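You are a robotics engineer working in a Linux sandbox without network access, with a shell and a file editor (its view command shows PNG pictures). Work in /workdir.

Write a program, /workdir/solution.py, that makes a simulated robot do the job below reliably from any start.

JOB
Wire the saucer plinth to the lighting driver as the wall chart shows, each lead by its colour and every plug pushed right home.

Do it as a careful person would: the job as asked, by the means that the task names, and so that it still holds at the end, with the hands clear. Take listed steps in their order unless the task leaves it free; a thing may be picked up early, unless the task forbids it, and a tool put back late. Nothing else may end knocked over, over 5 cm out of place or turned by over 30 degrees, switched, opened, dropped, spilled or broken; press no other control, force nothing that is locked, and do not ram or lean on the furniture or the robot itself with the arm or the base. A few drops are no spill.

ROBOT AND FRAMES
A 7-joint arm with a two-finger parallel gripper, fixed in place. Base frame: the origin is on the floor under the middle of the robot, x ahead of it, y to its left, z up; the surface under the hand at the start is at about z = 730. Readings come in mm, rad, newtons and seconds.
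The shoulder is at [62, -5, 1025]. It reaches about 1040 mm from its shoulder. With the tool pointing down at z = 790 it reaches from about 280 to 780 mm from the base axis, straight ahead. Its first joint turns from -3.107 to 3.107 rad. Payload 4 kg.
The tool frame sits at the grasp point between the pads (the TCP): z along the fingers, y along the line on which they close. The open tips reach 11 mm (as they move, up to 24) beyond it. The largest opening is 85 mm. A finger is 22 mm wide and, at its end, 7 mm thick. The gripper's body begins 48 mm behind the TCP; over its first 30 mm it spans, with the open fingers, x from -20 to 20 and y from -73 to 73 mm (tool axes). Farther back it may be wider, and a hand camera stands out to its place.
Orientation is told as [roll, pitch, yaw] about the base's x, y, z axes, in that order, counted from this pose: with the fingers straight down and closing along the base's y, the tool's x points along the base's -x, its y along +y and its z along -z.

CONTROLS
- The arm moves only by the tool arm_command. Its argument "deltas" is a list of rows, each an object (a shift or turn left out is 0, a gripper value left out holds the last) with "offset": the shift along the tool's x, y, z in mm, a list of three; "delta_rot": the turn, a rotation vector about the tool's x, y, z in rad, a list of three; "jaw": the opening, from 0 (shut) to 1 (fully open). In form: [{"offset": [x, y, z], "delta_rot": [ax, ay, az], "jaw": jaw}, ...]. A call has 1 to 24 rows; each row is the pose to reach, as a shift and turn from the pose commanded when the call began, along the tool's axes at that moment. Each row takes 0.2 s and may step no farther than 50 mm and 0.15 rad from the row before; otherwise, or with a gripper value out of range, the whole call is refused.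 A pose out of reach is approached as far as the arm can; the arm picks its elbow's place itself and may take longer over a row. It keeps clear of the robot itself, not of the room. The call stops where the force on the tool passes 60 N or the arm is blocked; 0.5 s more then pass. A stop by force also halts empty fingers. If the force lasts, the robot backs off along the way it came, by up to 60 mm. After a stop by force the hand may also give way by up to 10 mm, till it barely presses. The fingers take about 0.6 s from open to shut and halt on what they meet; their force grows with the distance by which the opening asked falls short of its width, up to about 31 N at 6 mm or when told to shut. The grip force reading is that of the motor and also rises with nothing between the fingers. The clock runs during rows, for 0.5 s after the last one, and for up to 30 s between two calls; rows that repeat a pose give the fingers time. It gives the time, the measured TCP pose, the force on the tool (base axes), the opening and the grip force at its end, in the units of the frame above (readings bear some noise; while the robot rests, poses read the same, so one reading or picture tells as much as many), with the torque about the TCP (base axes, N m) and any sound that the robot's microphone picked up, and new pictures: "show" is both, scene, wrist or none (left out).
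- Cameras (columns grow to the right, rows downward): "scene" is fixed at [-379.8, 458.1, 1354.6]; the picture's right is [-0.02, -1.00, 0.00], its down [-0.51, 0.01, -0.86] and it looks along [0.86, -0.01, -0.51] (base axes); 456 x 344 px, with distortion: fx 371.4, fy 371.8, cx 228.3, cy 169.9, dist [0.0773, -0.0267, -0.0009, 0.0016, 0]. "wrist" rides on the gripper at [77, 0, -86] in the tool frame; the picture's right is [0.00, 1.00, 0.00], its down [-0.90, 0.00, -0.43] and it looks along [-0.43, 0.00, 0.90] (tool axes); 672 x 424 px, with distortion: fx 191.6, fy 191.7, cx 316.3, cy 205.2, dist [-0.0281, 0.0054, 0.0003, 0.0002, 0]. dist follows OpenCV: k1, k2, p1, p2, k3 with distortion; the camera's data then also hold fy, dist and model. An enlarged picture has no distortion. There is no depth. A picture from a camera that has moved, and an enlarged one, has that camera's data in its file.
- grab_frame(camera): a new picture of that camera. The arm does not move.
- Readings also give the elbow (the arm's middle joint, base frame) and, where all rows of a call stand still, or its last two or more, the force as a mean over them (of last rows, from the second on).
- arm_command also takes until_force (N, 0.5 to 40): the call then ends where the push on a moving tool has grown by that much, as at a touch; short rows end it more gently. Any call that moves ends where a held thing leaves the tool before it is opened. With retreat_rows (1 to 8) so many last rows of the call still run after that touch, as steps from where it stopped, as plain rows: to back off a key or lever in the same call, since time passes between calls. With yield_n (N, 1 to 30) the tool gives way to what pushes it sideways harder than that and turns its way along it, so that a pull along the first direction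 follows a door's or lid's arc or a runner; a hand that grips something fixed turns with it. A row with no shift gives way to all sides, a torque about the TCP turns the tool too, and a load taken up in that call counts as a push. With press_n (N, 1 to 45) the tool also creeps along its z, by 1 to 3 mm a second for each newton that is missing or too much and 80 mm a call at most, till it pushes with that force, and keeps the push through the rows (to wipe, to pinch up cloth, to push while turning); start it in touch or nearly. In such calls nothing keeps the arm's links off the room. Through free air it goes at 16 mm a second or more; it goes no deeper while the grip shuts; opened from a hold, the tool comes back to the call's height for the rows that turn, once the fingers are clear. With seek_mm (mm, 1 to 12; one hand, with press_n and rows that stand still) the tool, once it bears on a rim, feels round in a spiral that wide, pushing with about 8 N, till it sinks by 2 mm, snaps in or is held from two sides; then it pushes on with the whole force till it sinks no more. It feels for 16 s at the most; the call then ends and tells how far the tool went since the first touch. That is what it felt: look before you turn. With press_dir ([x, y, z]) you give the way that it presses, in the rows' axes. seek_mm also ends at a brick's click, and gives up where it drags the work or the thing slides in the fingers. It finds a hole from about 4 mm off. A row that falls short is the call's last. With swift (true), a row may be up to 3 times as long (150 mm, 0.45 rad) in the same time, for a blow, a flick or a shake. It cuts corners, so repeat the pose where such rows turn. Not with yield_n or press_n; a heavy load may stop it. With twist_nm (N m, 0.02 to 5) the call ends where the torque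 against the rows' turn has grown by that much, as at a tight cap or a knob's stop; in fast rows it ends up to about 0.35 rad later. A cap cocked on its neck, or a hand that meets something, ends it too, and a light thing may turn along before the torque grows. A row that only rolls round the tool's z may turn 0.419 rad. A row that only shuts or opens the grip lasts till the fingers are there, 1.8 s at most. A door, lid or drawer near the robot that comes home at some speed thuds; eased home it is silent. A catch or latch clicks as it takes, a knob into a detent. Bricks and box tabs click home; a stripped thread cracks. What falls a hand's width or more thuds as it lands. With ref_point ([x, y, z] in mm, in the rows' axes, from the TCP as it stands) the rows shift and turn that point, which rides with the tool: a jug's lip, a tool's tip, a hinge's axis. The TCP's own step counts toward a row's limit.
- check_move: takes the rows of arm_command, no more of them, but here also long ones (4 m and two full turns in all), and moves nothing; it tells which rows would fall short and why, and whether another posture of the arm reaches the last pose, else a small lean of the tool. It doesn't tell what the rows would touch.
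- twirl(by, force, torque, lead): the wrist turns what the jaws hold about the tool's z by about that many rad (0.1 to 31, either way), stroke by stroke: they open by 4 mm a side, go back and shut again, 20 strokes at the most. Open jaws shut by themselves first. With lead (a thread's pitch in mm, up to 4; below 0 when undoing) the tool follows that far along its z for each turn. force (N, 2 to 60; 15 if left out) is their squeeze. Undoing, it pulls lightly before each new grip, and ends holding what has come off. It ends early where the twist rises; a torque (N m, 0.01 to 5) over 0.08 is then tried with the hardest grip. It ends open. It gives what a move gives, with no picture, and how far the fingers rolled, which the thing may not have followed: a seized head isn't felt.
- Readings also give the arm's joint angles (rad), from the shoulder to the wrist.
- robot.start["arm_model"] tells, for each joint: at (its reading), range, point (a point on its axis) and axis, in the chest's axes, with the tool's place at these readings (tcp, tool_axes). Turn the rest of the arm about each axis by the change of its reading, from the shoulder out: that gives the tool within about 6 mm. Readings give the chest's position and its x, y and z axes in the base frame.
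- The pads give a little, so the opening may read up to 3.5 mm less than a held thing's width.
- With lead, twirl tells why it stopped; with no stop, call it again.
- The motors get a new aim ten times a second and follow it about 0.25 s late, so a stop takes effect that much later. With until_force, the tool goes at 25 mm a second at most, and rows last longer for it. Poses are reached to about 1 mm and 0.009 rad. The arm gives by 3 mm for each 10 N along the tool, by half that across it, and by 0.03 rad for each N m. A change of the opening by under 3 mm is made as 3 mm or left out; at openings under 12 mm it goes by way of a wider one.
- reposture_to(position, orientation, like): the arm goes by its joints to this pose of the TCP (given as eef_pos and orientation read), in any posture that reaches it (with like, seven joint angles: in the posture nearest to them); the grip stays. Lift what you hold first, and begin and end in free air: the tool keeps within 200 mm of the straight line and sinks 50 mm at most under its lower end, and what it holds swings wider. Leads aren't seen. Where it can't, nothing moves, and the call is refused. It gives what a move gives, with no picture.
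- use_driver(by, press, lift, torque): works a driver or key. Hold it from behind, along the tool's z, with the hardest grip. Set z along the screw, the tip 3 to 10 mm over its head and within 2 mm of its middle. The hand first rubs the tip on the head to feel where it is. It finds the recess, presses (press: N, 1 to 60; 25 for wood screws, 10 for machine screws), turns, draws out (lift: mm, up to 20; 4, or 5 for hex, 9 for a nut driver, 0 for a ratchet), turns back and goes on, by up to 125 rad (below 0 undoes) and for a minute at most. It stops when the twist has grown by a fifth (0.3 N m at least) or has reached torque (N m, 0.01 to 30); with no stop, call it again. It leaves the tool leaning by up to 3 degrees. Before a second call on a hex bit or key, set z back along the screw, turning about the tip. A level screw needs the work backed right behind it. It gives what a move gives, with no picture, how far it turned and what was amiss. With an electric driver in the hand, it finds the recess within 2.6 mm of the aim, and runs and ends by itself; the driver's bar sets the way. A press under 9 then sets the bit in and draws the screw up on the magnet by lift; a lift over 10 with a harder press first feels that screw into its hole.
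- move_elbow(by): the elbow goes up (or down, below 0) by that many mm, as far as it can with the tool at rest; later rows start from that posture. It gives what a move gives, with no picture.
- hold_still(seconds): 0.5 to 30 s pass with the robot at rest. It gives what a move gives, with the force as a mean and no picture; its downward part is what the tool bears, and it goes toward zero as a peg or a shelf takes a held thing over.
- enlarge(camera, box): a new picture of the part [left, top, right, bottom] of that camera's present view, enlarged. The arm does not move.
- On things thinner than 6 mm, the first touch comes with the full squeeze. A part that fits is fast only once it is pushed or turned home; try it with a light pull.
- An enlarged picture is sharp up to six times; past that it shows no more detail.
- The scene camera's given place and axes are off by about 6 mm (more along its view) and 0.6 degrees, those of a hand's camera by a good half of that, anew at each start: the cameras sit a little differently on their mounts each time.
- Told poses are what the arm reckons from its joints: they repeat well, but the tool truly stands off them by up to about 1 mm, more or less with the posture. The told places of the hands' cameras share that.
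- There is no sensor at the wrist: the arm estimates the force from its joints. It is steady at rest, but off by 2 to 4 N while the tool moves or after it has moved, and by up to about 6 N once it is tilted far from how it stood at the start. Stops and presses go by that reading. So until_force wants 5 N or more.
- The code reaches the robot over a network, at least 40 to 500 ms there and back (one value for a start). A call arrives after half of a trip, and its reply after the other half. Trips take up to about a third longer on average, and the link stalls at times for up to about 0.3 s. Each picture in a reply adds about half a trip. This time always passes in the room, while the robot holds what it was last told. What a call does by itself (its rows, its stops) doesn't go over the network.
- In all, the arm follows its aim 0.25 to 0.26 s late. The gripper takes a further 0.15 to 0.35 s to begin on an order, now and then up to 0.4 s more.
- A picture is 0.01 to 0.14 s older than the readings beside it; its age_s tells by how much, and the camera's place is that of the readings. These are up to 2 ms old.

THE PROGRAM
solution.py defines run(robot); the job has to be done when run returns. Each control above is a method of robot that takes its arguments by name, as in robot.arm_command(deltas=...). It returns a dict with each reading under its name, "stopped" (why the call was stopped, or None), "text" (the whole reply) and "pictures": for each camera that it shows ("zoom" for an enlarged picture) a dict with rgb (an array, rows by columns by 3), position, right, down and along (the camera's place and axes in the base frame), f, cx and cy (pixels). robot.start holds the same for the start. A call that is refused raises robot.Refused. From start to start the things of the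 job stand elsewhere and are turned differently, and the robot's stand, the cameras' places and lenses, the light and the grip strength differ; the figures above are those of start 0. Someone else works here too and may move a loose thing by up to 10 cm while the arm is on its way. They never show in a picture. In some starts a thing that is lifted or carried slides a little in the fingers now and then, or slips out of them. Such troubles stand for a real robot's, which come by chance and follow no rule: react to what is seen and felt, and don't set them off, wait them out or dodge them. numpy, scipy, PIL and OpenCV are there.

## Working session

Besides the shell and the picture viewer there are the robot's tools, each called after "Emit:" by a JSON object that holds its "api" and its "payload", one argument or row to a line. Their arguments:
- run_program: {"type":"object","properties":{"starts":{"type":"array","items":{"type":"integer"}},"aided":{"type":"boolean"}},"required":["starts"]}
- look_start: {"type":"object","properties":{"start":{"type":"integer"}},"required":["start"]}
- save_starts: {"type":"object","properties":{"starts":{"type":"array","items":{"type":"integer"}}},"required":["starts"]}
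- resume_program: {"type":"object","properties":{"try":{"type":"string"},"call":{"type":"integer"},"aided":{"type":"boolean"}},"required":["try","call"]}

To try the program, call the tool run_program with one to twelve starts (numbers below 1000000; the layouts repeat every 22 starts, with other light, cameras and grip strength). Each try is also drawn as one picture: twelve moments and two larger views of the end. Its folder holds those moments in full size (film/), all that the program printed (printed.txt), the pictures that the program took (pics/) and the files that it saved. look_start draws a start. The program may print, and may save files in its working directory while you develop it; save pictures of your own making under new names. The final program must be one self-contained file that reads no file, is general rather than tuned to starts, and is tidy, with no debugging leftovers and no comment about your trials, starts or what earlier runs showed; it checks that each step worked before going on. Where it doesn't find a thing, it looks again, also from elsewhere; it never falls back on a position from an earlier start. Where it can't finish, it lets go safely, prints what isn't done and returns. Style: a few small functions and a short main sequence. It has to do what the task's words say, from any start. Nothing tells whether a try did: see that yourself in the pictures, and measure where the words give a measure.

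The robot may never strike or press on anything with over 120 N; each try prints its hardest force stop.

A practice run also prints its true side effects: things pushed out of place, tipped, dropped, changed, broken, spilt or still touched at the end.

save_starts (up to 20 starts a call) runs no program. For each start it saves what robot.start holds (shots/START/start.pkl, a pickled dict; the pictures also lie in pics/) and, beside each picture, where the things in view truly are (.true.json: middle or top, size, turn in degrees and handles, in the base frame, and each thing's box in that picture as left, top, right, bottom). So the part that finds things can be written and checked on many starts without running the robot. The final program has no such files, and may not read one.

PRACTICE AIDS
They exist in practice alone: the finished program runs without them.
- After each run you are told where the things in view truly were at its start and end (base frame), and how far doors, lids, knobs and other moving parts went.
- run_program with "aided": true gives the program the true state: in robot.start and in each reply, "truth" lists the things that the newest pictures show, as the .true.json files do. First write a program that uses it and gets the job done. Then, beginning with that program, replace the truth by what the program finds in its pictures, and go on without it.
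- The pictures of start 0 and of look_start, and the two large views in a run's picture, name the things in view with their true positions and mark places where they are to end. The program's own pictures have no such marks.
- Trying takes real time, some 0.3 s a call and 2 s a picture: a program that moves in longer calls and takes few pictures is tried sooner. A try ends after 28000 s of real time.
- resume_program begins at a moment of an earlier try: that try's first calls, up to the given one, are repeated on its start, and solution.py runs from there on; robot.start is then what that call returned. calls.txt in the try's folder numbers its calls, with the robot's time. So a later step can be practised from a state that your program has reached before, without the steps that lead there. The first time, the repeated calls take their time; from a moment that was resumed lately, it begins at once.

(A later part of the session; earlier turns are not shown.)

Emit:
{"api": "run_program", "payload": {
  "starts": [0,1,2,3,4,5,6,7,9,13,15,19],
  "aided": true
}}

```text
start 0: the program ran to its end; ended at 43 s after 33 calls; force stops 0; side effects: none; picture: runs/007_start0/film.png
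truly, at the start (base frame, mm): green lead middle [138.0, 534.0, 733.0]; green plug middle [209.0, 637.0, 736.0], turned -44.0 degrees; green plug middle [237.0, 609.0, 736.0], turned -44.0 degrees; red lead middle [236.0, 477.0, 733.0]; red plug middle [289.0, 590.0, 736.0], turned -34.0 degrees; red plug middle [322.0, 567.0, 736.0], turned -34.0 degrees; white lead middle [381.0, 394.0, 734.0]; white plug middle [414.0, 513.0, 736.0], turned -23.0 degrees; white plug middle [450.0, 497.0, 736.0], turned -23.0 degrees; blue lead middle [259.0, 342.0, 732.0]; blue plug middle [343.0, 433.0, 736.0], turned -52.0 degrees; blue plug middle [368.0, 401.0, 736.0], turned -52.0 degrees; yellow lead middle [474.0, 291.0, 732.0]; yellow plug middle [555.0, 385.0, 736.0], turned -50.0 degrees; yellow plug middle [581.0, 354.0, 736.0], turned -50.0 degrees; spacer middle [580.0, 141.0, 743.0], turned -45.0 degrees
truly, at the end (base frame, mm): green lead middle [138.0, 534.0, 733.0]; green plug middle [209.0, 637.0, 736.0], turned -44.0 degrees; green plug middle [237.0, 609.0, 736.0], turned -44.0 degrees; red lead middle [236.0, 477.0, 733.0]; red plug middle [289.0, 590.0, 736.0], turned -34.0 degrees; red plug middle [322.0, 567.0, 736.0], turned -34.0 degrees; white lead middle [381.0, 394.0, 734.0]; white plug middle [414.0, 513.0, 736.0], turned -23.0 degrees; white plug middle [450.0, 497.0, 736.0], turned -23.0 degrees; blue lead middle [259.0, 342.0, 732.0]; blue plug middle [343.0, 433.0, 736.0], turned -52.0 degrees; blue plug middle [368.0, 401.0, 736.0], turned -52.0 degrees; yellow lead middle [474.0, 291.0, 732.0]; yellow plug middle [555.0, 385.0, 736.0], turned -50.0 degrees; yellow plug middle [581.0, 354.0, 736.0], turned -50.0 degrees; red gear middle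 [693.0, 226.0, 754.0], turned -45.0 degrees
  . 1 1.6 [330.7, 275.1, 1039.9] [0.0, -0.005, 0.0] F [1.1, 1.2, -0.7] w 85.0 0.0 q4567 [1.646, 0.086, 1.288, 2.26] 
  . 2 11.7 [331.6, 274.9, 1040.4] [0.002, 0.004, 0.691] F [1.7, 1.2, -1.3] w 85.0 0.0 q4567 [1.635, -3.026, -1.299, -0.22] 
  . 3 13.3 [413.1, 343.7, 906.5] [-0.002, -0.443, 0.696] F [1.7, 0.0, -0.6] w 85.0 0.0 q4567 [2.032, -2.506, -0.361, -0.691] 
  . 5 15.9 [233.4, 514.0, 907.1] [-0.004, -0.447, 0.779] F [4.1, 1.2, 0.1] w 85.0 0.1 q4567 [1.817, -2.361, -0.607, -1.243] 
  . 7 17.9 [370.2, 528.9, 841.9] [0.005, -0.349, 1.295] F [1.9, 1.9, -0.2] w 85.0 0.0 q4567 [1.56, -2.222, -0.714, -0.387] 
  . 9 19.9 [361.2, 584.9, 851.1] [-0.003, -0.208, 0.743] F [1.9, 1.5, 1.3] w 85.0 0.1 q4567 [1.169, -2.37, -1.056, -0.836] 
  . 11 21.8 [306.9, 596.8, 842.2] [0.005, -0.351, 0.192] F [1.8, 1.4, -1.0] w 85.0 0.0 q4567 [1.225, -2.332, -1.047, -1.599] 
  . 13 24.8 [530.2, 373.6, 841.9] [0.0, -0.353, 1.328] F [1.5, 2.2, -0.3] w 85.0 0.0 q4567 [1.522, -2.004, -0.979, -0.03] 
  . 15 26.7 [519.9, 430.0, 852.9] [-0.002, -0.211, 0.778] F [2.2, 0.8, 0.1] w 85.0 0.0 q4567 [1.319, -2.082, -1.121, -0.63] 
  . 17 28.7 [464.2, 440.9, 842.2] [0.0, -0.351, 0.229] F [3.4, 0.2, 0.7] w 85.0 0.2 q4567 [1.552, -1.96, -0.998, -1.534] 
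CAL 27 [-0.55 -1.27  2.37] [-0.03  0.02 -0.12] rms 0.23 [(array([396.3, 614.4, 757. ]), np.float64(44.9)), (array([550.5, 459.9, 757. ]), np.float64(44.9))]
  . 19 30.8 [374.1, 438.0, 989.9] [0.005, -0.002, 0.782] F [1.9, 1.6, -1.5] w 85.0 0.0 q4567 [1.203, -2.328, -1.559, -0.717] 
  . 23 34.1 [225.4, 655.1, 815.8] [-0.002, -0.21, 0.803] F [0.8, 0.8, -1.4] w 30.8 0.1 q4567 [1.082, -2.032, -1.211, -1.127] 
  . 25 35.7 [302.4, 610.6, 816.2] [0.0, -0.213, 0.984] F [1.8, 0.9, 0.2] w 30.8 0.0 q4567 [1.22, -1.997, -1.145, -0.874] 
  . 27 37.6 [423.1, 536.5, 815.9] [0.003, -0.211, 1.17] F [1.1, 1.9, -1.1] w 30.8 0.2 q4567 [1.26, -2.018, -1.115, -0.442] 
  . 29 39.3 [362.3, 448.4, 815.9] [-0.003, -0.213, 0.658] F [1.7, 1.6, 0.0] w 30.8 0.0 q4567 [1.693, -2.098, -0.864, -1.18] 
  . 31 41.6 [575.2, 401.1, 816.2] [0.007, -0.208, 0.698] F [2.3, 1.9, 0.5] w 30.8 0.1 q4567 [1.243, -2.183, -1.025, -0.532] 
  . 33 43.0 [574.4, 400.8, 866.4] [0.005, -0.209, 0.699] F [1.7, 1.3, -0.7] w 30.8 0.0 q4567 [1.201, -2.232, -1.112, -0.494]

start 1: the program ran to its end; ended at 44 s after 33 calls; force stops 0; side effects: none; picture: runs/007_start1/film.png
truly, at the start (base frame, mm): green lead middle [44.0, 460.0, 733.0]; green plug middle [115.0, 562.0, 736.0], turned -44.0 degrees; green plug middle [144.0, 534.0, 736.0], turned -44.0 degrees; red lead middle [96.0, 536.0, 733.0]; red plug middle [162.0, 642.0, 736.0], turned -41.0 degrees; red plug middle [192.0, 616.0, 736.0], turned -41.0 degrees; white lead middle [118.0, 409.0, 732.0]; white plug middle [212.0, 490.0, 736.0], turned -58.0 degrees; white plug middle [233.0, 456.0, 736.0], turned -58.0 degrees; blue lead middle [257.0, 361.0, 732.0]; blue plug middle [321.0, 467.0, 736.0], turned -41.0 degrees; blue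 plug middle [352.0, 441.0, 736.0], turned -41.0 degrees; yellow lead middle [280.0, 204.0, 732.0]; yellow plug middle [334.0, 316.0, 736.0], turned -35.0 degrees; yellow plug middle [367.0, 293.0, 736.0], turned -35.0 degrees; spacer middle [484.0, 187.0, 743.0], turned -45.0 degrees
truly, at the end (base frame, mm): green lead middle [44.0, 460.0, 733.0]; green plug middle [115.0, 562.0, 736.0], turned -44.0 degrees; green plug middle [144.0, 534.0, 736.0], turned -44.0 degrees; red lead middle [96.0, 536.0, 733.0]; red plug middle [162.0, 642.0, 736.0], turned -41.0 degrees; red plug middle [192.0, 616.0, 736.0], turned -41.0 degrees; white lead middle [118.0, 409.0, 732.0]; white plug middle [212.0, 490.0, 736.0], turned -58.0 degrees; white plug middle [233.0, 456.0, 736.0], turned -58.0 degrees; blue lead middle [257.0, 361.0, 732.0]; blue plug middle [321.0, 467.0, 736.0], turned -41.0 degrees; blue plug middle [352.0, 441.0, 736.0], turned -41.0 degrees; yellow lead middle [280.0, 204.0, 732.0]; yellow plug middle [334.0, 316.0, 736.0], turned -35.0 degrees; yellow plug middle [367.0, 293.0, 736.0], turned -35.0 degrees; spacer middle [484.0, 187.0, 743.0], turned -45.0 degrees
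  . 1 1.1 [290.7, 316.6, 1039.9] [0.0, -0.002, 0.0] F [1.5, 0.5, 0.2] w 85.3 0.0 q4567 [1.635, 0.016, 1.29, 2.187] 
  . 2 10.9 [291.1, 316.9, 1039.9] [0.002, -0.002, 0.829] F [1.5, 1.2, -0.1] w 85.3 0.1 q4567 [1.62, -2.971, -1.304, -0.286] 
  . 3 12.8 [297.4, 323.1, 908.0] [-0.002, -0.451, 0.831] F [2.1, 1.3, 3.5] w 85.3 0.1 q4567 [2.295, -2.3, -0.291, -0.972] 
  . 5 15.6 [92.3, 508.5, 906.7] [-0.002, -0.45, 0.787] F [0.6, 1.2, 1.8] w 85.3 0.0 q4567 [1.845, -2.18, -0.817, -1.684] 
  . 7 17.6 [208.3, 552.2, 842.0] [0.003, -0.351, 1.337] F [1.5, 0.8, 1.4] w 85.3 0.0 q4567 [1.73, -2.075, -0.677, -0.826] 
  . 9 19.6 [196.8, 608.1, 852.1] [-0.002, -0.211, 0.789] F [2.1, 1.4, 1.2] w 85.3 0.0 q4567 [1.304, -2.299, -1.051, -1.15] 
  . 11 21.5 [142.0, 618.6, 841.7] [0.002, -0.351, 0.236] F [2.0, 0.3, 1.9] w 85.3 0.0 q4567 [1.218, -2.295, -1.157, -1.838] 
  . 13 24.7 [390.3, 372.0, 842.1] [0.0, -0.353, 1.34] F [1.1, 1.3, 1.3] w 85.3 0.2 q4567 [1.93, -1.96, -0.728, -0.421] 
  . 15 26.7 [379.2, 428.2, 852.3] [-0.003, -0.211, 0.784] F [0.8, 1.2, -0.3] w 85.3 0.0 q4567 [1.693, -2.128, -0.934, -0.965] 
  . 17 28.6 [323.3, 438.9, 842.4] [0.003, -0.354, 0.234] F [2.2, 1.4, 0.2] w 85.3 0.2 q4567 [1.815, -2.019, -0.897, -1.857] 
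CAL 30 [ 3.33 -1.35 -0.71] [-0.21  0.02  0.06] rms 0.22 [(array([227. , 642.9, 757. ]), np.float64(45.0)), (array([408.2, 462.2, 757. ]), np.float64(45.0))]
  . 19 30.9 [219.0, 453.0, 991.0] [-0.002, -0.004, 0.787] F [2.0, 0.4, 0.2] w 85.3 0.1 q4567 [1.433, -2.471, -1.419, -1.004] 
  . 23 33.7 [132.6, 579.6, 815.4] [-0.005, -0.206, 0.801] F [2.0, 1.7, 0.7] w 30.7 0.0 q4567 [1.475, -2.094, -1.042, -1.431] 
  . 25 35.4 [178.5, 661.3, 815.5] [0.0, -0.204, 0.852] F [1.3, 0.8, 1.6] w 30.4 0.1 q4567 [1.098, -2.121, -1.162, -1.126] 
  . 27 37.5 [232.8, 502.8, 816.4] [0.0, -0.213, 0.557] F [1.0, 1.0, 1.5] w 30.7 0.0 q4567 [1.681, -2.1, -0.935, -1.567] 
  . 29 39.9 [336.3, 486.2, 816.7] [-0.002, -0.21, 0.857] F [1.4, 1.7, 0.9] w 30.7 0.1 q4567 [1.628, -2.065, -0.918, -1.031] 
  . 31 42.7 [348.1, 337.1, 815.7] [0.0, -0.208, 0.96] F [0.8, 1.8, 1.2] w 30.7 0.0 q4567 [2.032, -1.988, -0.719, -0.935] 
  . 33 44.0 [348.1, 336.5, 866.0] [0.0, -0.21, 0.96] F [2.0, -0.5, 0.8] w 30.7 0.0 q4567 [1.981, -2.145, -0.817, -0.803]

start 2: the program crashed; ended at 3 s after 3 calls; force stops 0; side effects: none; picture: runs/007_start2/film.png
truly, at the start (base frame, mm): green lead middle [372.0, 344.0, 733.0]; green plug middle [497.0, 338.0, 736.0], turned -102.0 degrees; green plug middle [488.0, 299.0, 736.0], turned -102.0 degrees; red lead middle [342.0, 185.0, 733.0]; red plug middle [467.0, 209.0, 736.0], turned -88.0 degrees; red plug middle [461.0, 173.0, 736.0], turned -87.0 degrees; white lead middle [361.0, 133.0, 733.0]; white plug middle [486.0, 135.0, 736.0], turned -97.0 degrees; white plug middle [480.0, 95.0, 736.0], turned -102.0 degrees; blue lead middle [321.0, 43.0, 732.0]; blue plug middle [446.0, 37.0, 736.0], turned -102.0 degrees; blue plug middle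 [437.0, -2.0, 736.0], turned -102.0 degrees; yellow lead middle [341.0, -56.0, 732.0]; yellow plug middle [464.0, -68.0, 736.0], turned -104.0 degrees; yellow plug middle [454.0, -106.0, 736.0], turned -104.0 degrees; crew cabin middle [440.0, 523.0, 775.0], turned -90.0 degrees
truly, at the end (base frame, mm): green lead middle [372.0, 344.0, 733.0]; green plug middle [497.0, 338.0, 736.0], turned -102.0 degrees; green plug middle [488.0, 299.0, 736.0], turned -102.0 degrees; red lead middle [342.0, 185.0, 733.0]; red plug middle [467.0, 209.0, 736.0], turned -88.0 degrees; red plug middle [461.0, 173.0, 736.0], turned -87.0 degrees; white lead middle [361.0, 133.0, 733.0]; white plug middle [486.0, 135.0, 736.0], turned -97.0 degrees; white plug middle [480.0, 95.0, 736.0], turned -102.0 degrees; blue lead middle [321.0, 43.0, 732.0]; blue plug middle [446.0, 37.0, 736.0], turned -102.0 degrees; blue plug middle [437.0, -2.0, 736.0], turned -102.0 degrees; yellow lead middle [341.0, -56.0, 732.0]; yellow plug middle [464.0, -68.0, 736.0], turned -104.0 degrees; yellow plug middle [454.0, -106.0, 736.0], turned -104.0 degrees; spacer middle [425.0, -260.0, 743.0], turned -90.0 degrees
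  . 1 2.7 [430.1, -7.2, 1040.7] [0.002, -0.002, 0.001] F [0.1, -0.3, -0.3] w 85.3 0.1 q4567 [1.684, 0.093, 1.283, 3.065] 
Traceback (most recent call last):
  File "solution.py", line 302, in run
    _run(spy)
    ~~~~^^^^^
  File "solution.py", line 258, in run
    hand.boxes = driver, plinth = survey(hand)
                                  ~~~~~~^^^^^^
  File "solution.py", line 248, in survey
    hand.flip_wrist(heading)
    ~~~~~~~~~~~~~~~^^^^^^^^^
  File "solution.py", line 153, in flip_wrist
    raise Stuck("the wrist cannot take its working posture")
<run_path>.Stuck: the wrist cannot take its working posture

start 3: the program ran to its end; ended at 51 s after 39 calls; force stops 0; side effects: none; picture: runs/007_start3/film.png
truly, at the start (base frame, mm): green lead middle [76.0, 514.0, 733.0]; green plug middle [162.0, 605.0, 736.0], turned -53.0 degrees; green plug middle [186.0, 573.0, 736.0], turned -53.0 degrees; red lead middle [143.0, 409.0, 733.0]; red plug middle [214.0, 510.0, 736.0], turned -50.0 degrees; red plug middle [246.0, 481.0, 736.0], turned -41.0 degrees; white lead middle [207.0, 427.0, 733.0]; white plug middle [316.0, 489.0, 736.0], turned -65.0 degrees; white plug middle [328.0, 453.0, 736.0], turned -71.0 degrees; blue lead middle [273.0, 255.0, 733.0]; blue plug middle [325.0, 372.0, 736.0], turned -33.0 degrees; blue plug middle [352.0, 345.0, 736.0], turned -35.0 degrees; yellow lead middle [301.0, 207.0, 733.0]; yellow plug middle [374.0, 302.0, 736.0], turned -41.0 degrees; yellow plug middle [401.0, 285.0, 736.0], turned -46.0 degrees; spacer middle [474.0, 106.0, 743.0], turned -45.0 degrees
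truly, at the end (base frame, mm): green lead middle [76.0, 514.0, 733.0]; green plug middle [162.0, 605.0, 736.0], turned -53.0 degrees; green plug middle [186.0, 573.0, 736.0], turned -53.0 degrees; red lead middle [143.0, 409.0, 733.0]; red plug middle [214.0, 510.0, 736.0], turned -50.0 degrees; red plug middle [246.0, 481.0, 736.0], turned -41.0 degrees; white lead middle [207.0, 427.0, 733.0]; white plug middle [316.0, 489.0, 736.0], turned -65.0 degrees; white plug middle [328.0, 453.0, 736.0], turned -71.0 degrees; blue lead middle [273.0, 255.0, 733.0]; blue plug middle [325.0, 372.0, 736.0], turned -33.0 degrees; blue plug middle [352.0, 345.0, 736.0], turned -35.0 degrees; yellow lead middle [301.0, 207.0, 733.0]; yellow plug middle [374.0, 302.0, 736.0], turned -41.0 degrees; yellow plug middle [401.0, 285.0, 736.0], turned -46.0 degrees; spacer middle [520.0, 152.0, 743.0], turned -45.0 degrees
002, -0.005, 0.782] F [-0.5, 0.4, 0.0] w 85.1 0.1 q4567 [1.628, -2.937, -1.304, -0.318] 
  . 3 13.0 [293.1, 290.6, 906.7] [0.002, -0.45, 0.777] F [-0.2, 0.7, 1.3] w 85.1 0.1 q4567 [2.372, -2.265, -0.267, -1.031] 
  . 5 15.5 [144.8, 443.9, 907.1] [-0.002, -0.448, 0.777] F [0.0, 0.5, -1.2] w 85.1 0.0 q4567 [2.058, -2.117, -0.71, -1.695] 
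  . 7 16.8 [173.5, 471.8, 947.1] [0.0, -0.447, 0.778] F [-1.0, 1.0, 0.1] w 85.1 0.0 q4567 [1.909, -2.255, -0.791, -1.447] 
  . 9 18.4 [88.5, 501.1, 907.1] [-0.002, -0.45, 0.777] F [-1.3, 0.4, -0.6] w 85.1 0.1 q4567 [1.861, -2.138, -0.859, -1.744] 
  . 11 19.7 [117.7, 528.6, 947.0] [0.0, -0.447, 0.779] F [-1.0, 0.7, -1.1] w 85.1 0.0 q4567 [1.726, -2.229, -0.93, -1.536] 
  . 13 21.7 [233.5, 514.3, 842.1] [0.005, -0.351, 1.318] F [-2.0, 1.1, -1.1] w 85.1 0.1 q4567 [1.833, -2.115, -0.579, -0.784] 
  . 15 23.6 [224.7, 570.1, 851.8] [-0.002, -0.206, 0.766] F [-1.3, 0.5, -0.9] w 85.1 0.2 q4567 [1.431, -2.349, -0.967, -1.127] 
  . 17 25.6 [170.2, 581.9, 842.2] [0.0, -0.352, 0.213] F [0.0, 2.6, -0.6] w 85.1 0.1 q4567 [1.375, -2.337, -1.056, -1.848] 
  . 19 29.7 [441.6, 305.3, 841.5] [0.005, -0.353, 1.325] F [-0.2, 1.3, -0.9] w 85.1 0.0 q4567 [1.92, -1.972, -0.799, -0.227] 
  . 21 32.4 [431.3, 360.1, 852.1] [0.002, -0.209, 0.78] F [0.2, 1.6, -1.6] w 85.1 0.0 q4567 [1.752, -2.079, -0.942, -0.848] 
  . 23 34.4 [376.6, 371.3, 842.2] [0.002, -0.351, 0.227] F [0.4, 1.5, -0.5] w 85.1 0.1 q4567 [1.932, -1.937, -0.84, -1.799] 
CAL 27 [ 2.27  1.7  -4.06] [-0.47  0.03  0.01] rms 0.24 [(array([262.9, 606.6, 757. ]), np.float64(44.8)), (array([470.6, 398.6, 757. ]), np.float64(44.9))]
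  . 25 37.5 [267.9, 404.2, 989.9] [-0.003, -0.002, 0.784] F [-1.1, 1.5, -1.2] w 85.1 0.1 q4567 [1.524, -2.429, -1.424, -0.944] 
  . 29 41.4 [182.9, 619.7, 816.7] [-0.002, -0.21, 0.649] F [0.9, 0.5, 1.0] w 30.4 0.0 q4567 [1.258, -2.08, -1.155, -1.417] 
  . 31 43.9 [233.0, 525.7, 815.4] [0.002, -0.211, 0.693] F [-0.3, 0.8, -1.3] w 30.4 0.1 q4567 [1.614, -2.028, -1.002, -1.443] 
  . 33 45.7 [338.6, 499.9, 815.3] [0.004, -0.208, 0.433] F [-0.3, 0.6, -0.2] w 30.4 0.0 q4567 [1.532, -2.07, -1.021, -1.454] 
  . 35 47.7 [338.0, 393.0, 816.2] [0.0, -0.211, 1.0] F [-0.4, 1.3, -0.8] w 30.4 0.1 q4567 [1.909, -1.955, -0.84, -0.963] 
  . 37 49.2 [390.2, 320.4, 815.6] [0.0, -0.21, 0.855] F [-0.8, 1.3, -0.2] w 30.4 0.1 q4567 [1.977, -1.958, -0.791, -0.948] 
  . 39 50.6 [390.0, 321.0, 866.1] [-0.002, -0.209, 0.857] F [0.8, 0.3, -1.0] w 30.4 0.1 q4567 [1.925, -2.105, -0.883, -0.829]

start 4: the program ran to its end; ended at 62 s after 33 calls; force stops 0; side effects: none; picture: runs/007_start4/film.png
truly, at the start (base frame, mm): green lead middle [46.0, 527.0, 733.0]; green plug middle [160.0, 577.0, 736.0], turned -76.0 degrees; green plug middle [170.0, 538.0, 736.0], turned -76.0 degrees; red lead middle [172.0, 440.0, 733.0]; red plug middle [254.0, 531.0, 736.0], turned -50.0 degrees; red plug middle [278.0, 506.0, 736.0], turned -56.0 degrees; white lead middle [198.0, 389.0, 733.0]; white plug middle [318.0, 432.0, 736.0], turned -71.0 degrees; white plug middle [320.0, 393.0, 736.0], turned -77.0 degrees; blue lead middle [186.0, 269.0, 732.0]; blue plug middle [299.0, 321.0, 736.0], turned -74.0 degrees; blue plug middle [310.0, 283.0, 736.0], turned -74.0 degrees; yellow lead middle [422.0, 169.0, 732.0]; yellow plug middle [429.0, 293.0, 736.0], turned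 -12.0 degrees; yellow plug middle [468.0, 284.0, 736.0], turned -12.0 degrees; crew cabin middle [12.0, 681.0, 775.0], turned -45.0 degrees
truly, at the end (base frame, mm): green lead middle [46.0, 527.0, 733.0]; green plug middle [160.0, 577.0, 736.0], turned -76.0 degrees; green plug middle [170.0, 538.0, 736.0], turned -76.0 degrees; red lead middle [172.0, 440.0, 733.0]; red plug middle [254.0, 531.0, 736.0], turned -50.0 degrees; red plug middle [278.0, 506.0, 736.0], turned -56.0 degrees; white lead middle [198.0, 389.0, 733.0]; white plug middle [318.0, 432.0, 736.0], turned -71.0 degrees; white plug middle [320.0, 393.0, 736.0], turned -77.0 degrees; blue lead middle [186.0, 269.0, 732.0]; blue plug middle [299.0, 321.0, 736.0], turned -74.0 degrees; blue plug middle [310.0, 283.0, 736.0], turned -74.0 degrees; yellow lead middle [422.0, 169.0, 732.0]; yellow plug middle [429.0, 293.0, 736.0], turned -12.0 degrees; yellow plug middle [468.0, 284.0, 736.0], turned -12.0 degrees; red gear middle [622.0, 156.0, 754.0], turned -45.0 degrees
  . 1 3.4 [329.3, 276.8, 1040.6] [0.0, 0.0, 0.0] F [0.9, 1.6, -1.6] w 85.3 0.2 q4567 [1.651, -0.012, 1.29, 2.36] 
  . 2 14.8 [330.1, 275.7, 1040.7] [0.0, 0.0, 0.698] F [-0.7, 0.4, 0.3] w 85.3 0.0 q4567 [1.637, -3.023, -1.297, -0.222] 
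  . 3 17.2 [326.8, 273.7, 907.2] [-0.002, -0.452, 0.697] F [0.1, 1.8, 0.2] w 85.3 0.0 q4567 [2.351, -2.381, -0.243, -0.894] 
  . 5 21.0 [160.7, 432.2, 907.7] [0.005, -0.45, 0.776] F [-0.3, 3.2, -2.0] w 85.3 0.0 q4567 [2.1, -2.175, -0.613, -1.611] 
  . 7 24.3 [296.2, 448.9, 842.2] [0.002, -0.349, 1.293] F [0.3, 1.9, -1.5] w 85.3 0.2 q4567 [1.941, -1.995, -0.602, -0.752] 
  . 9 27.6 [289.2, 504.0, 852.3] [0.005, -0.208, 0.745] F [0.5, 1.0, -0.9] w 85.3 0.1 q4567 [1.606, -2.236, -0.923, -1.129] 
  . 11 30.5 [233.5, 517.3, 841.8] [0.004, -0.35, 0.192] F [0.9, 1.0, -1.0] w 85.3 0.1 q4567 [1.607, -2.201, -0.977, -1.915] 
  . 13 34.9 [456.5, 295.6, 841.3] [-0.002, -0.351, 1.332] F [0.2, 1.9, -0.1] w 85.3 0.0 q4567 [1.892, -1.915, -0.897, -0.211] 
  . 15 38.3 [445.8, 350.1, 851.7] [0.0, -0.213, 0.784] F [0.6, 0.7, -0.2] w 85.3 0.2 q4567 [1.744, -2.005, -1.009, -0.853] 
  . 17 41.0 [389.8, 361.1, 842.1] [0.002, -0.355, 0.23] F [0.3, 1.8, -0.6] w 85.3 0.0 q4567 [1.939, -1.85, -0.925, -1.815] 
CAL 27 [5.52 1.9  1.13] [-0.22  0.03 -0.18] rms 0.24 [(array([324.6, 544.1, 757. ]), np.float64(45.2)), (array([479.1, 390.3, 757. ]), np.float64(45.1))]
  . 19 43.8 [303.6, 367.9, 990.4] [0.0, -0.005, 0.792] F [1.4, 1.8, -1.5] w 85.3 0.0 q4567 [1.571, -2.328, -1.492, -0.937] 
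  . 23 48.6 [184.4, 581.8, 815.2] [-0.003, -0.208, 0.249] F [-0.2, 0.3, -0.2] w 29.9 0.0 q4567 [1.328, -2.053, -1.236, -1.868] 
  . 25 51.0 [273.0, 546.8, 815.5] [-0.002, -0.211, 0.705] F [-0.3, 3.9, -0.4] w 29.9 0.0 q4567 [1.492, -1.951, -1.114, -1.347] 
  . 27 54.1 [341.7, 441.2, 815.8] [0.002, -0.209, 0.33] F [-1.2, 1.1, -1.2] w 29.9 0.0 q4567 [1.709, -1.974, -1.035, -1.642] 
  . 29 56.6 [322.4, 328.0, 816.1] [0.002, -0.209, 0.278] F [-0.5, 2.2, -2.3] w 29.9 0.0 q4567 [2.066, -1.918, -0.881, -1.817] 
  . 31 60.1 [433.4, 318.0, 815.7] [0.003, -0.208, 1.361] F [2.2, 1.4, -0.5] w 29.9 0.0 q4567 [1.819, -1.957, -0.995, -0.243] 
  . 33 62.1 [434.0, 318.1, 866.2] [0.002, -0.208, 1.36] F [1.3, 1.3, -0.5] w 29.9 0.1 q4567 [1.772, -2.053, -1.087, -0.187]

start 5: the program ran to its end; ended at 52 s after 33 calls; force stops 0; side effects: none; picture: runs/007_start5/film.png
truly, at the start (base frame, mm): green lead middle [27.0, 599.0, 733.0]; green plug middle [75.0, 717.0, 736.0], turned -31.0 degrees; green plug middle [106.0, 692.0, 736.0], turned -30.0 degrees; red lead middle [44.0, 514.0, 733.0]; red plug middle [116.0, 616.0, 736.0], turned -42.0 degrees; red plug middle [142.0, 588.0, 736.0], turned -49.0 degrees; white lead middle [149.0, 417.0, 732.0]; white plug middle [184.0, 537.0, 736.0], turned -25.0 degrees; white plug middle [220.0, 520.0, 736.0], turned -25.0 degrees; blue lead middle [268.0, 349.0, 734.0]; blue plug middle [307.0, 468.0, 736.0], turned -27.0 degrees; blue plug middle [342.0, 448.0, 736.0], turned -28.0 degrees; yellow lead middle [337.0, 310.0, 734.0]; yellow plug middle [435.0, 385.0, 736.0], turned -61.0 degrees; yellow plug middle [455.0, 351.0, 736.0], turned -61.0 degrees; spacer middle [403.0, 177.0, 743.0], turned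 -45.0 degrees
truly, at the end (base frame, mm): green lead middle [27.0, 599.0, 733.0]; green plug middle [75.0, 717.0, 736.0], turned -31.0 degrees; green plug middle [106.0, 692.0, 736.0], turned -30.0 degrees; red lead middle [44.0, 514.0, 733.0]; red plug middle [116.0, 616.0, 736.0], turned -42.0 degrees; red plug middle [142.0, 588.0, 736.0], turned -49.0 degrees; white lead middle [149.0, 417.0, 732.0]; white plug middle [184.0, 537.0, 736.0], turned -25.0 degrees; white plug middle [220.0, 520.0, 736.0], turned -25.0 degrees; blue lead middle [268.0, 349.0, 734.0]; blue plug middle [307.0, 468.0, 736.0], turned -27.0 degrees; blue plug middle [342.0, 448.0, 736.0], turned -28.0 degrees; yellow lead middle [337.0, 310.0, 734.0]; yellow plug middle [435.0, 385.0, 736.0], turned -61.0 degrees; yellow plug middle [455.0, 351.0, 736.0], turned -61.0 degrees; red gear middle [516.0, 262.0, 754.0], turned -45.0 degrees
  . 1 1.2 [260.6, 341.7, 1040.2] [0.0, 0.0, -0.002] F [-0.2, -0.2, 0.5] w 85.1 0.1 q4567 [1.62, 0.003, 1.295, 2.101] 
  . 2 11.7 [260.6, 342.2, 1040.1] [0.003, 0.0, 0.92] F [0.6, 1.8, 0.0] w 85.1 0.1 q4567 [1.602, -2.93, -1.316, -0.335] 
  . 3 13.9 [257.5, 338.8, 907.1] [-0.002, -0.452, 0.922] F [1.5, -0.7, -0.2] w 85.1 0.0 q4567 [2.32, -2.215, -0.305, -1.079] 
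  . 5 17.3 [55.9, 545.2, 906.4] [-0.001, -0.45, 0.785] F [2.0, -1.1, -0.1] w 85.1 0.0 q4567 [1.698, -2.162, -0.934, -1.71] 
  . 7 19.9 [198.3, 562.8, 842.3] [0.004, -0.349, 1.328] F [0.6, 0.4, 1.0] w 85.1 0.1 q4567 [1.702, -2.04, -0.723, -0.869] 
  . 9 22.6 [187.3, 618.6, 852.0] [0.002, -0.211, 0.777] F [1.1, 0.8, -0.4] w 85.1 0.0 q4567 [1.262, -2.265, -1.089, -1.182] 
  . 11 25.0 [131.8, 630.3, 842.7] [0.002, -0.347, 0.222] F [2.2, -0.3, -0.4] w 85.1 0.0 q4567 [1.148, -2.269, -1.213, -1.85] 
  . 13 28.3 [352.6, 408.4, 842.6] [-0.002, -0.358, 1.339] F [1.6, -0.2, 1.6] w 85.1 0.1 q4567 [1.939, -1.894, -0.74, -0.597] 
  . 15 30.8 [342.2, 463.9, 852.1] [0.002, -0.206, 0.785] F [1.0, -0.7, 0.4] w 85.1 0.0 q4567 [1.649, -2.103, -0.984, -1.061] 
  . 17 33.4 [286.8, 475.0, 841.8] [0.005, -0.351, 0.236] F [1.9, -0.3, -0.2] w 85.1 0.1 q4567 [1.733, -2.021, -0.986, -1.915] 
CAL 27 [ 2.   -1.16  3.17] [-0.22 -0.11 -0.08] rms 0.31 [(array([219. , 650.9, 757. ]), np.float64(45.0)), (array([373.2, 496.7, 757. ]), np.float64(45.1))]
  . 19 36.0 [197.1, 474.3, 989.7] [-0.002, -0.002, 0.787] F [1.4, 0.3, -0.3] w 85.1 0.1 q4567 [1.382, -2.426, -1.457, -1.072] 
  . 23 40.8 [88.3, 738.2, 815.5] [-0.003, -0.208, 1.03] F [0.0, 0.8, 1.8] w 30.0 0.0 q4567 [0.686, -2.073, -1.316, -0.897] 
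  . 25 43.1 [132.8, 634.0, 815.8] [-0.002, -0.213, 0.84] F [1.4, -0.5, 0.2] w 30.0 0.1 q4567 [1.255, -2.046, -1.152, -1.316] 
  . 27 45.5 [194.7, 559.6, 816.7] [0.0, -0.209, 1.138] F [2.1, 0.1, 0.4] w 30.0 0.0 q4567 [1.564, -2.0, -1.005, -1.037] 
  . 29 47.9 [317.8, 490.0, 816.1] [0.002, -0.207, 1.103] F [2.0, -1.9, -0.4] w 30.0 0.1 q4567 [1.651, -2.002, -0.951, -0.841] 
  . 31 50.5 [457.1, 396.7, 816.4] [0.004, -0.209, 0.503] F [-0.7, 0.5, 0.4] w 30.0 0.1 q4567 [1.616, -2.061, -0.934, -1.121] 
  . 33 52.3 [456.7, 396.6, 866.7] [0.002, -0.211, 0.504] F [1.3, 0.1, -0.8] w 30.0 0.1 q4567 [1.571, -2.133, -1.033, -1.054]

start 6: the program ran to its end; ended at 51 s after 33 calls; force stops 0; side effects: none; picture: runs/007_start6/film.png
truly, at the start (base frame, mm): green lead middle [22.0, 558.0, 733.0]; green plug middle [68.0, 673.0, 736.0], turned -31.0 degrees; green plug middle [103.0, 652.0, 736.0], turned -31.0 degrees; red lead middle [137.0, 447.0, 733.0]; red plug middle [194.0, 557.0, 736.0], turned -37.0 degrees; red plug middle [227.0, 534.0, 736.0], turned -37.0 degrees; white lead middle [174.0, 400.0, 732.0]; white plug middle [253.0, 496.0, 736.0], turned -49.0 degrees; white plug middle [280.0, 466.0, 736.0], turned -49.0 degrees; blue lead middle [257.0, 365.0, 732.0]; blue plug middle [346.0, 452.0, 736.0], turned -55.0 degrees; blue plug middle [369.0, 419.0, 736.0], turned -55.0 degrees; yellow lead middle [358.0, 216.0, 732.0]; yellow plug middle [377.0, 339.0, 736.0], turned -18.0 degrees; yellow plug middle [415.0, 326.0, 736.0], turned -18.0 degrees; spacer middle [484.0, 187.0, 743.0], turned -45.0 degrees
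truly, at the end (base frame, mm): green lead middle [22.0, 558.0, 733.0]; green plug middle [68.0, 673.0, 736.0], turned -31.0 degrees; green plug middle [103.0, 652.0, 736.0], turned -31.0 degrees; red lead middle [137.0, 447.0, 733.0]; red plug middle [194.0, 557.0, 736.0], turned -37.0 degrees; red plug middle [227.0, 534.0, 736.0], turned -37.0 degrees; white lead middle [174.0, 400.0, 732.0]; white plug middle [253.0, 496.0, 736.0], turned -49.0 degrees; white plug middle [280.0, 466.0, 736.0], turned -49.0 degrees; blue lead middle [257.0, 365.0, 732.0]; blue plug middle [346.0, 452.0, 736.0], turned -55.0 degrees; blue plug middle [369.0, 419.0, 736.0], turned -55.0 degrees; yellow lead middle [358.0, 216.0, 732.0]; yellow plug middle [377.0, 339.0, 736.0], turned -18.0 degrees; yellow plug middle [415.0, 326.0, 736.0], turned -18.0 degrees; spacer middle [484.0, 187.0, 743.0], turned -45.0 degrees
  . 1 1.6 [276.4, 328.7, 1039.9] [0.002, -0.004, 0.0] F [1.6, -1.2, 1.4] w 85.1 0.1 q4567 [1.628, 0.047, 1.29, 2.107] 
  . 2 11.8 [276.8, 328.7, 1040.1] [0.0, 0.0, 0.869] F [1.5, -0.3, 0.2] w 85.1 0.0 q4567 [1.613, -2.985, -1.306, -0.279] 
  . 3 13.9 [267.4, 317.5, 906.6] [0.002, -0.45, 0.866] F [1.9, -1.4, 1.0] w 85.1 0.1 q4567 [2.356, -2.316, -0.258, -0.988] 
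  . 5 17.0 [90.7, 505.7, 907.2] [0.0, -0.447, 0.793] F [1.0, -0.5, 1.6] w 85.1 0.1 q4567 [1.855, -2.203, -0.798, -1.667] 
  . 7 19.3 [208.1, 550.9, 842.0] [-0.002, -0.352, 1.337] F [0.3, -2.7, 2.6] w 85.1 0.0 q4567 [1.738, -2.08, -0.663, -0.829] 
  . 9 21.6 [197.0, 605.4, 852.0] [-0.005, -0.208, 0.78] F [1.3, -1.4, 0.0] w 85.1 0.1 q4567 [1.306, -2.314, -1.051, -1.15] 
  . 11 23.8 [142.0, 616.7, 842.0] [0.0, -0.351, 0.232] F [0.7, -1.5, -0.6] w 85.1 0.0 q4567 [1.223, -2.309, -1.152, -1.838] 
  . 13 27.3 [389.1, 368.7, 841.8] [0.003, -0.354, 1.337] F [0.2, -0.3, 1.2] w 85.1 0.1 q4567 [1.941, -1.944, -0.735, -0.436] 
  . 15 29.5 [377.9, 425.2, 852.3] [0.0, -0.209, 0.782] F [0.7, -2.2, -0.1] w 85.1 0.0 q4567 [1.702, -2.115, -0.941, -0.977] 
  . 17 32.0 [321.8, 435.7, 842.5] [0.005, -0.352, 0.234] F [0.9, -1.7, -0.4] w 85.1 0.0 q4567 [1.827, -2.007, -0.902, -1.869] 
CAL 30 [ 1.11  1.7  -1.28] [-0.01  0.38 -0.03] rms 0.21 [(array([227.7, 642.5, 757. ]), np.float64(45.0)), (array([408.8, 461.3, 757. ]), np.float64(45.1))]
  . 19 34.6 [219.6, 452.5, 990.1] [0.0, -0.002, 0.787] F [2.2, 0.0, -0.4] w 85.1 0.0 q4567 [1.436, -2.463, -1.421, -1.009] 
  . 23 39.5 [81.8, 693.8, 816.9] [0.0, -0.207, 1.028] F [0.5, -1.1, 0.0] w 30.0 0.0 q4567 [0.986, -2.091, -1.211, -1.047] 
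  . 25 42.5 [209.0, 576.7, 815.8] [-0.002, -0.211, 0.927] F [1.0, -1.0, 1.6] w 30.0 0.1 q4567 [1.471, -2.054, -1.021, -1.176] 
  . 27 44.3 [271.7, 511.8, 816.4] [0.0, -0.208, 0.714] F [-0.2, -0.9, -0.6] w 30.0 0.0 q4567 [1.623, -2.072, -0.951, -1.319] 
  . 29 46.3 [366.4, 467.1, 816.0] [0.0, -0.207, 0.611] F [-0.4, 0.2, -0.2] w 30.0 0.0 q4567 [1.614, -2.08, -0.935, -1.216] 
  . 31 48.6 [384.1, 363.5, 816.1] [0.0, -0.21, 1.26] F [2.1, 0.5, 0.4] w 30.0 0.1 q4567 [1.866, -2.011, -0.85, -0.489] 
  . 33 50.4 [384.2, 362.5, 866.2] [0.0, -0.208, 1.257] F [1.3, -0.3, -1.6] w 30.0 0.1 q4567 [1.819, -2.131, -0.942, -0.405]

start 7: the program ran to its end; ended at 52 s after 33 calls; force stops 0; side effects: none; picture: runs/007_start7/film.png
truly, at the start (base frame, mm): green lead middle [398.0, 471.0, 733.0]; green plug middle [520.0, 444.0, 736.0], turned -112.0 degrees; green plug middle [505.0, 407.0, 736.0], turned -111.0 degrees; red lead middle [354.0, 366.0, 733.0]; red plug middle [478.0, 364.0, 736.0], turned -100.0 degrees; red plug middle [471.0, 325.0, 736.0], turned -100.0 degrees; white lead middle [321.0, 290.0, 732.0]; white plug middle [444.0, 270.0, 736.0], turned -108.0 degrees; white plug middle [432.0, 232.0, 736.0], turned -108.0 degrees; blue lead middle [358.0, 110.0, 733.0]; blue plug middle [487.0, 140.0, 736.0], turned -84.0 degrees; blue plug middle [474.0, 102.0, 736.0], turned -84.0 degrees; yellow lead middle [389.0, 53.0, 733.0]; yellow plug middle [512.0, 41.0, 736.0], turned -103.0 degrees; yellow plug middle [503.0, 2.0, 736.0], turned -103.0 degrees; rover middle [260.0, 623.0, 746.0], turned -82.0 degrees
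truly, at the end (base frame, mm): green lead middle [398.0, 471.0, 733.0]; red lead middle [354.0, 366.0, 733.0]; red plug middle [471.0, 325.0, 736.0], turned -100.0 degrees; white plug middle [444.0, 270.0, 736.0], turned -108.0 degrees; white plug middle [432.0, 232.0, 736.0], turned -108.0 degrees; blue lead middle [358.0, 110.0, 733.0]; blue plug middle [487.0, 140.0, 736.0], turned -84.0 degrees; blue plug middle [474.0, 102.0, 736.0], turned -84.0 degrees; yellow lead middle [389.0, 53.0, 733.0]; yellow plug middle [512.0, 41.0, 736.0], turned -103.0 degrees; yellow plug middle [503.0, 2.0, 736.0], turned -103.0 degrees; red gear middle [500.0, -180.0, 754.0], turned -90.0 degrees; spacer middle [425.0, -160.0, 743.0], turned -90.0 degrees; spacer middle [360.0, -160.0, 743.0], turned -90.0 degrees; yellow gear middle [475.0, -265.0, 742.0], turned -90.0 degrees; white gear middle [365.0, -250.0, 754.0], turned -90.0 degrees
  . 1 3.3 [426.6, 49.6, 1040.3] [0.0, 0.002, 0.0] F [0.1, -0.4, -0.6] w 85.2 0.2 q4567 [1.703, -0.042, 1.283, 3.06] 
  . 2 15.9 [427.5, 49.6, 1040.0] [0.0, -0.002, 0.117] F [-0.1, -1.4, -0.9] w 85.2 0.1 q4567 [1.684, -3.044, -1.283, -0.122] 
  . 3 18.2 [367.8, 42.3, 907.1] [0.003, -0.45, 0.112] F [0.4, -1.8, -1.0] w 85.2 0.0 q4567 [2.522, -2.765, -0.157, -0.387] 
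  . 5 21.9 [375.1, 347.3, 906.0] [-0.002, -0.445, 0.0] F [1.7, -3.1, -2.0] w 85.2 0.1 q4567 [1.927, -2.154, -0.885, -1.873] 
  . 7 24.2 [489.3, 296.6, 841.7] [-0.002, -0.349, 0.55] F [0.3, 0.6, -2.2] w 85.2 0.0 q4567 [1.902, -1.979, -0.634, -1.072] 
  . 9 26.3 [520.4, 345.0, 851.6] [0.002, -0.204, 0.002] F [-0.8, -1.5, -3.0] w 85.2 0.1 q4567 [1.487, -2.269, -1.0, -1.323] 
  . 11 28.4 [488.8, 391.2, 842.1] [-0.002, -0.352, -0.549] F [0.6, -1.6, -2.7] w 85.2 0.0 q4567 [1.367, -2.283, -1.141, -1.998] 
  . 13 31.7 [488.4, 41.0, 842.2] [-0.003, -0.352, 0.551] F [0.3, -0.7, -1.2] w 85.2 0.1 q4567 [2.152, -1.883, -0.607, -0.613] 
  . 15 33.8 [520.1, 87.8, 852.5] [-0.003, -0.207, -0.002] F [-0.2, -2.0, -0.9] w 85.2 0.0 q4567 [1.911, -2.115, -0.841, -1.115] 
  . 17 35.9 [488.3, 135.4, 842.1] [0.003, -0.353, -0.554] F [0.4, -0.9, -2.1] w 85.2 0.0 q4567 [2.0, -2.009, -0.848, -2.035] 
CAL 30 [-1.53 -0.25 -3.66] [0.04 0.06 0.01] rms 0.36 [(array([565.5, 343.1, 757. ]), np.float64(-0.0)), (array([565.2,  87.2, 757. ]), np.float64(-0.0))]
  . 19 38.3 [425.5, 214.6, 990.0] [0.002, 0.0, -0.002] F [0.7, -1.6, -0.8] w 85.2 0.0 q4567 [1.625, -2.491, -1.361, -1.155] 
  . 23 41.8 [542.9, 434.6, 815.8] [-0.005, -0.209, -0.386] F [1.0, -1.0, -1.9] w 29.5 0.0 q4567 [1.061, -2.169, -1.265, -1.695] 
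  . 25 43.4 [502.2, 358.5, 816.6] [0.002, -0.209, -0.177] F [1.8, -0.1, -1.1] w 29.5 0.0 q4567 [1.503, -2.089, -1.072, -1.672] 
  . 27 45.8 [467.8, 262.7, 816.2] [0.0, -0.211, -0.314] F [-0.1, -0.3, -1.7] w 29.5 0.1 q4567 [1.808, -2.073, -0.942, -1.866] 
  . 29 47.6 [512.7, 142.6, 816.0] [0.002, -0.208, 0.11] F [1.3, -0.6, -0.2] w 29.5 0.1 q4567 [1.925, -1.981, -0.817, -1.223] 
  . 31 49.5 [537.1, 35.0, 815.4] [0.002, -0.206, -0.223] F [-0.2, 0.7, -2.2] w 29.5 0.2 q4567 [1.908, -2.028, -0.796, -1.295] 
  . 33 51.7 [536.2, 35.0, 865.4] [0.0, -0.208, -0.222] F [0.1, -0.9, -2.0] w 29.5 0.0 q4567 [1.861, -2.159, -0.887, -1.178]

start 9: the program ran to its end; ended at 48 s after 33 calls; force stops 0; side effects: none; picture: runs/007_start9/film.png
truly, at the start (base frame, mm): green lead middle [98.0, 512.0, 733.0]; green plug middle [190.0, 596.0, 736.0], turned -57.0 degrees; green plug middle [212.0, 563.0, 736.0], turned -57.0 degrees; red lead middle [182.0, 439.0, 733.0]; red plug middle [261.0, 536.0, 736.0], turned -48.0 degrees; red plug middle [288.0, 506.0, 736.0], turned -48.0 degrees; white lead middle [311.0, 324.0, 732.0]; white plug middle [349.0, 442.0, 736.0], turned -27.0 degrees; white plug middle [384.0, 424.0, 736.0], turned -27.0 degrees; blue lead middle [342.0, 253.0, 732.0]; blue plug middle [413.0, 355.0, 736.0], turned -44.0 degrees; blue plug middle [442.0, 327.0, 736.0], turned -44.0 degrees; yellow lead middle [490.0, 204.0, 732.0]; yellow plug middle [507.0, 324.0, 736.0], turned -12.0 degrees; yellow plug middle [546.0, 316.0, 736.0], turned -12.0 degrees; rover middle [-80.0, 589.0, 746.0], turned -37.0 degrees
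truly, at the end (base frame, mm): green lead middle [98.0, 512.0, 733.0]; green plug middle [190.0, 596.0, 736.0], turned -57.0 degrees; green plug middle [212.0, 563.0, 736.0], turned -57.0 degrees; red lead middle [182.0, 439.0, 733.0]; red plug middle [261.0, 536.0, 736.0], turned -48.0 degrees; red plug middle [288.0, 506.0, 736.0], turned -48.0 degrees; white lead middle [311.0, 324.0, 732.0]; white plug middle [349.0, 442.0, 736.0], turned -27.0 degrees; white plug middle [384.0, 424.0, 736.0], turned -27.0 degrees; blue lead middle [342.0, 253.0, 732.0]; blue plug middle [413.0, 355.0, 736.0], turned -44.0 degrees; blue plug middle [442.0, 327.0, 736.0], turned -44.0 degrees; yellow lead middle [490.0, 204.0, 732.0]; yellow plug middle [507.0, 324.0, 736.0], turned -12.0 degrees; yellow plug middle [546.0, 316.0, 736.0], turned -12.0 degrees; spacer middle [590.0, 152.0, 743.0], turned -45.0 degrees
  . 1 3.4 [330.2, 275.4, 1040.0] [0.0, 0.004, 0.0] F [0.6, -1.1, -0.1] w 85.2 0.0 q4567 [1.651, -0.009, 1.292, 2.36] 
  . 2 14.0 [329.7, 275.4, 1040.1] [0.0, 0.002, 0.696] F [0.0, -1.6, 1.1] w 85.2 0.0 q4567 [1.639, -3.025, -1.297, -0.222] 
  . 3 15.8 [362.8, 303.3, 907.2] [0.004, -0.447, 0.691] F [-0.1, -1.0, 0.8] w 85.2 0.0 q4567 [2.222, -2.41, -0.293, -0.833] 
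  . 5 18.8 [189.3, 470.7, 907.8] [0.0, -0.449, 0.781] F [1.6, -1.3, 0.2] w 85.2 0.0 q4567 [1.977, -2.239, -0.613, -1.459] 
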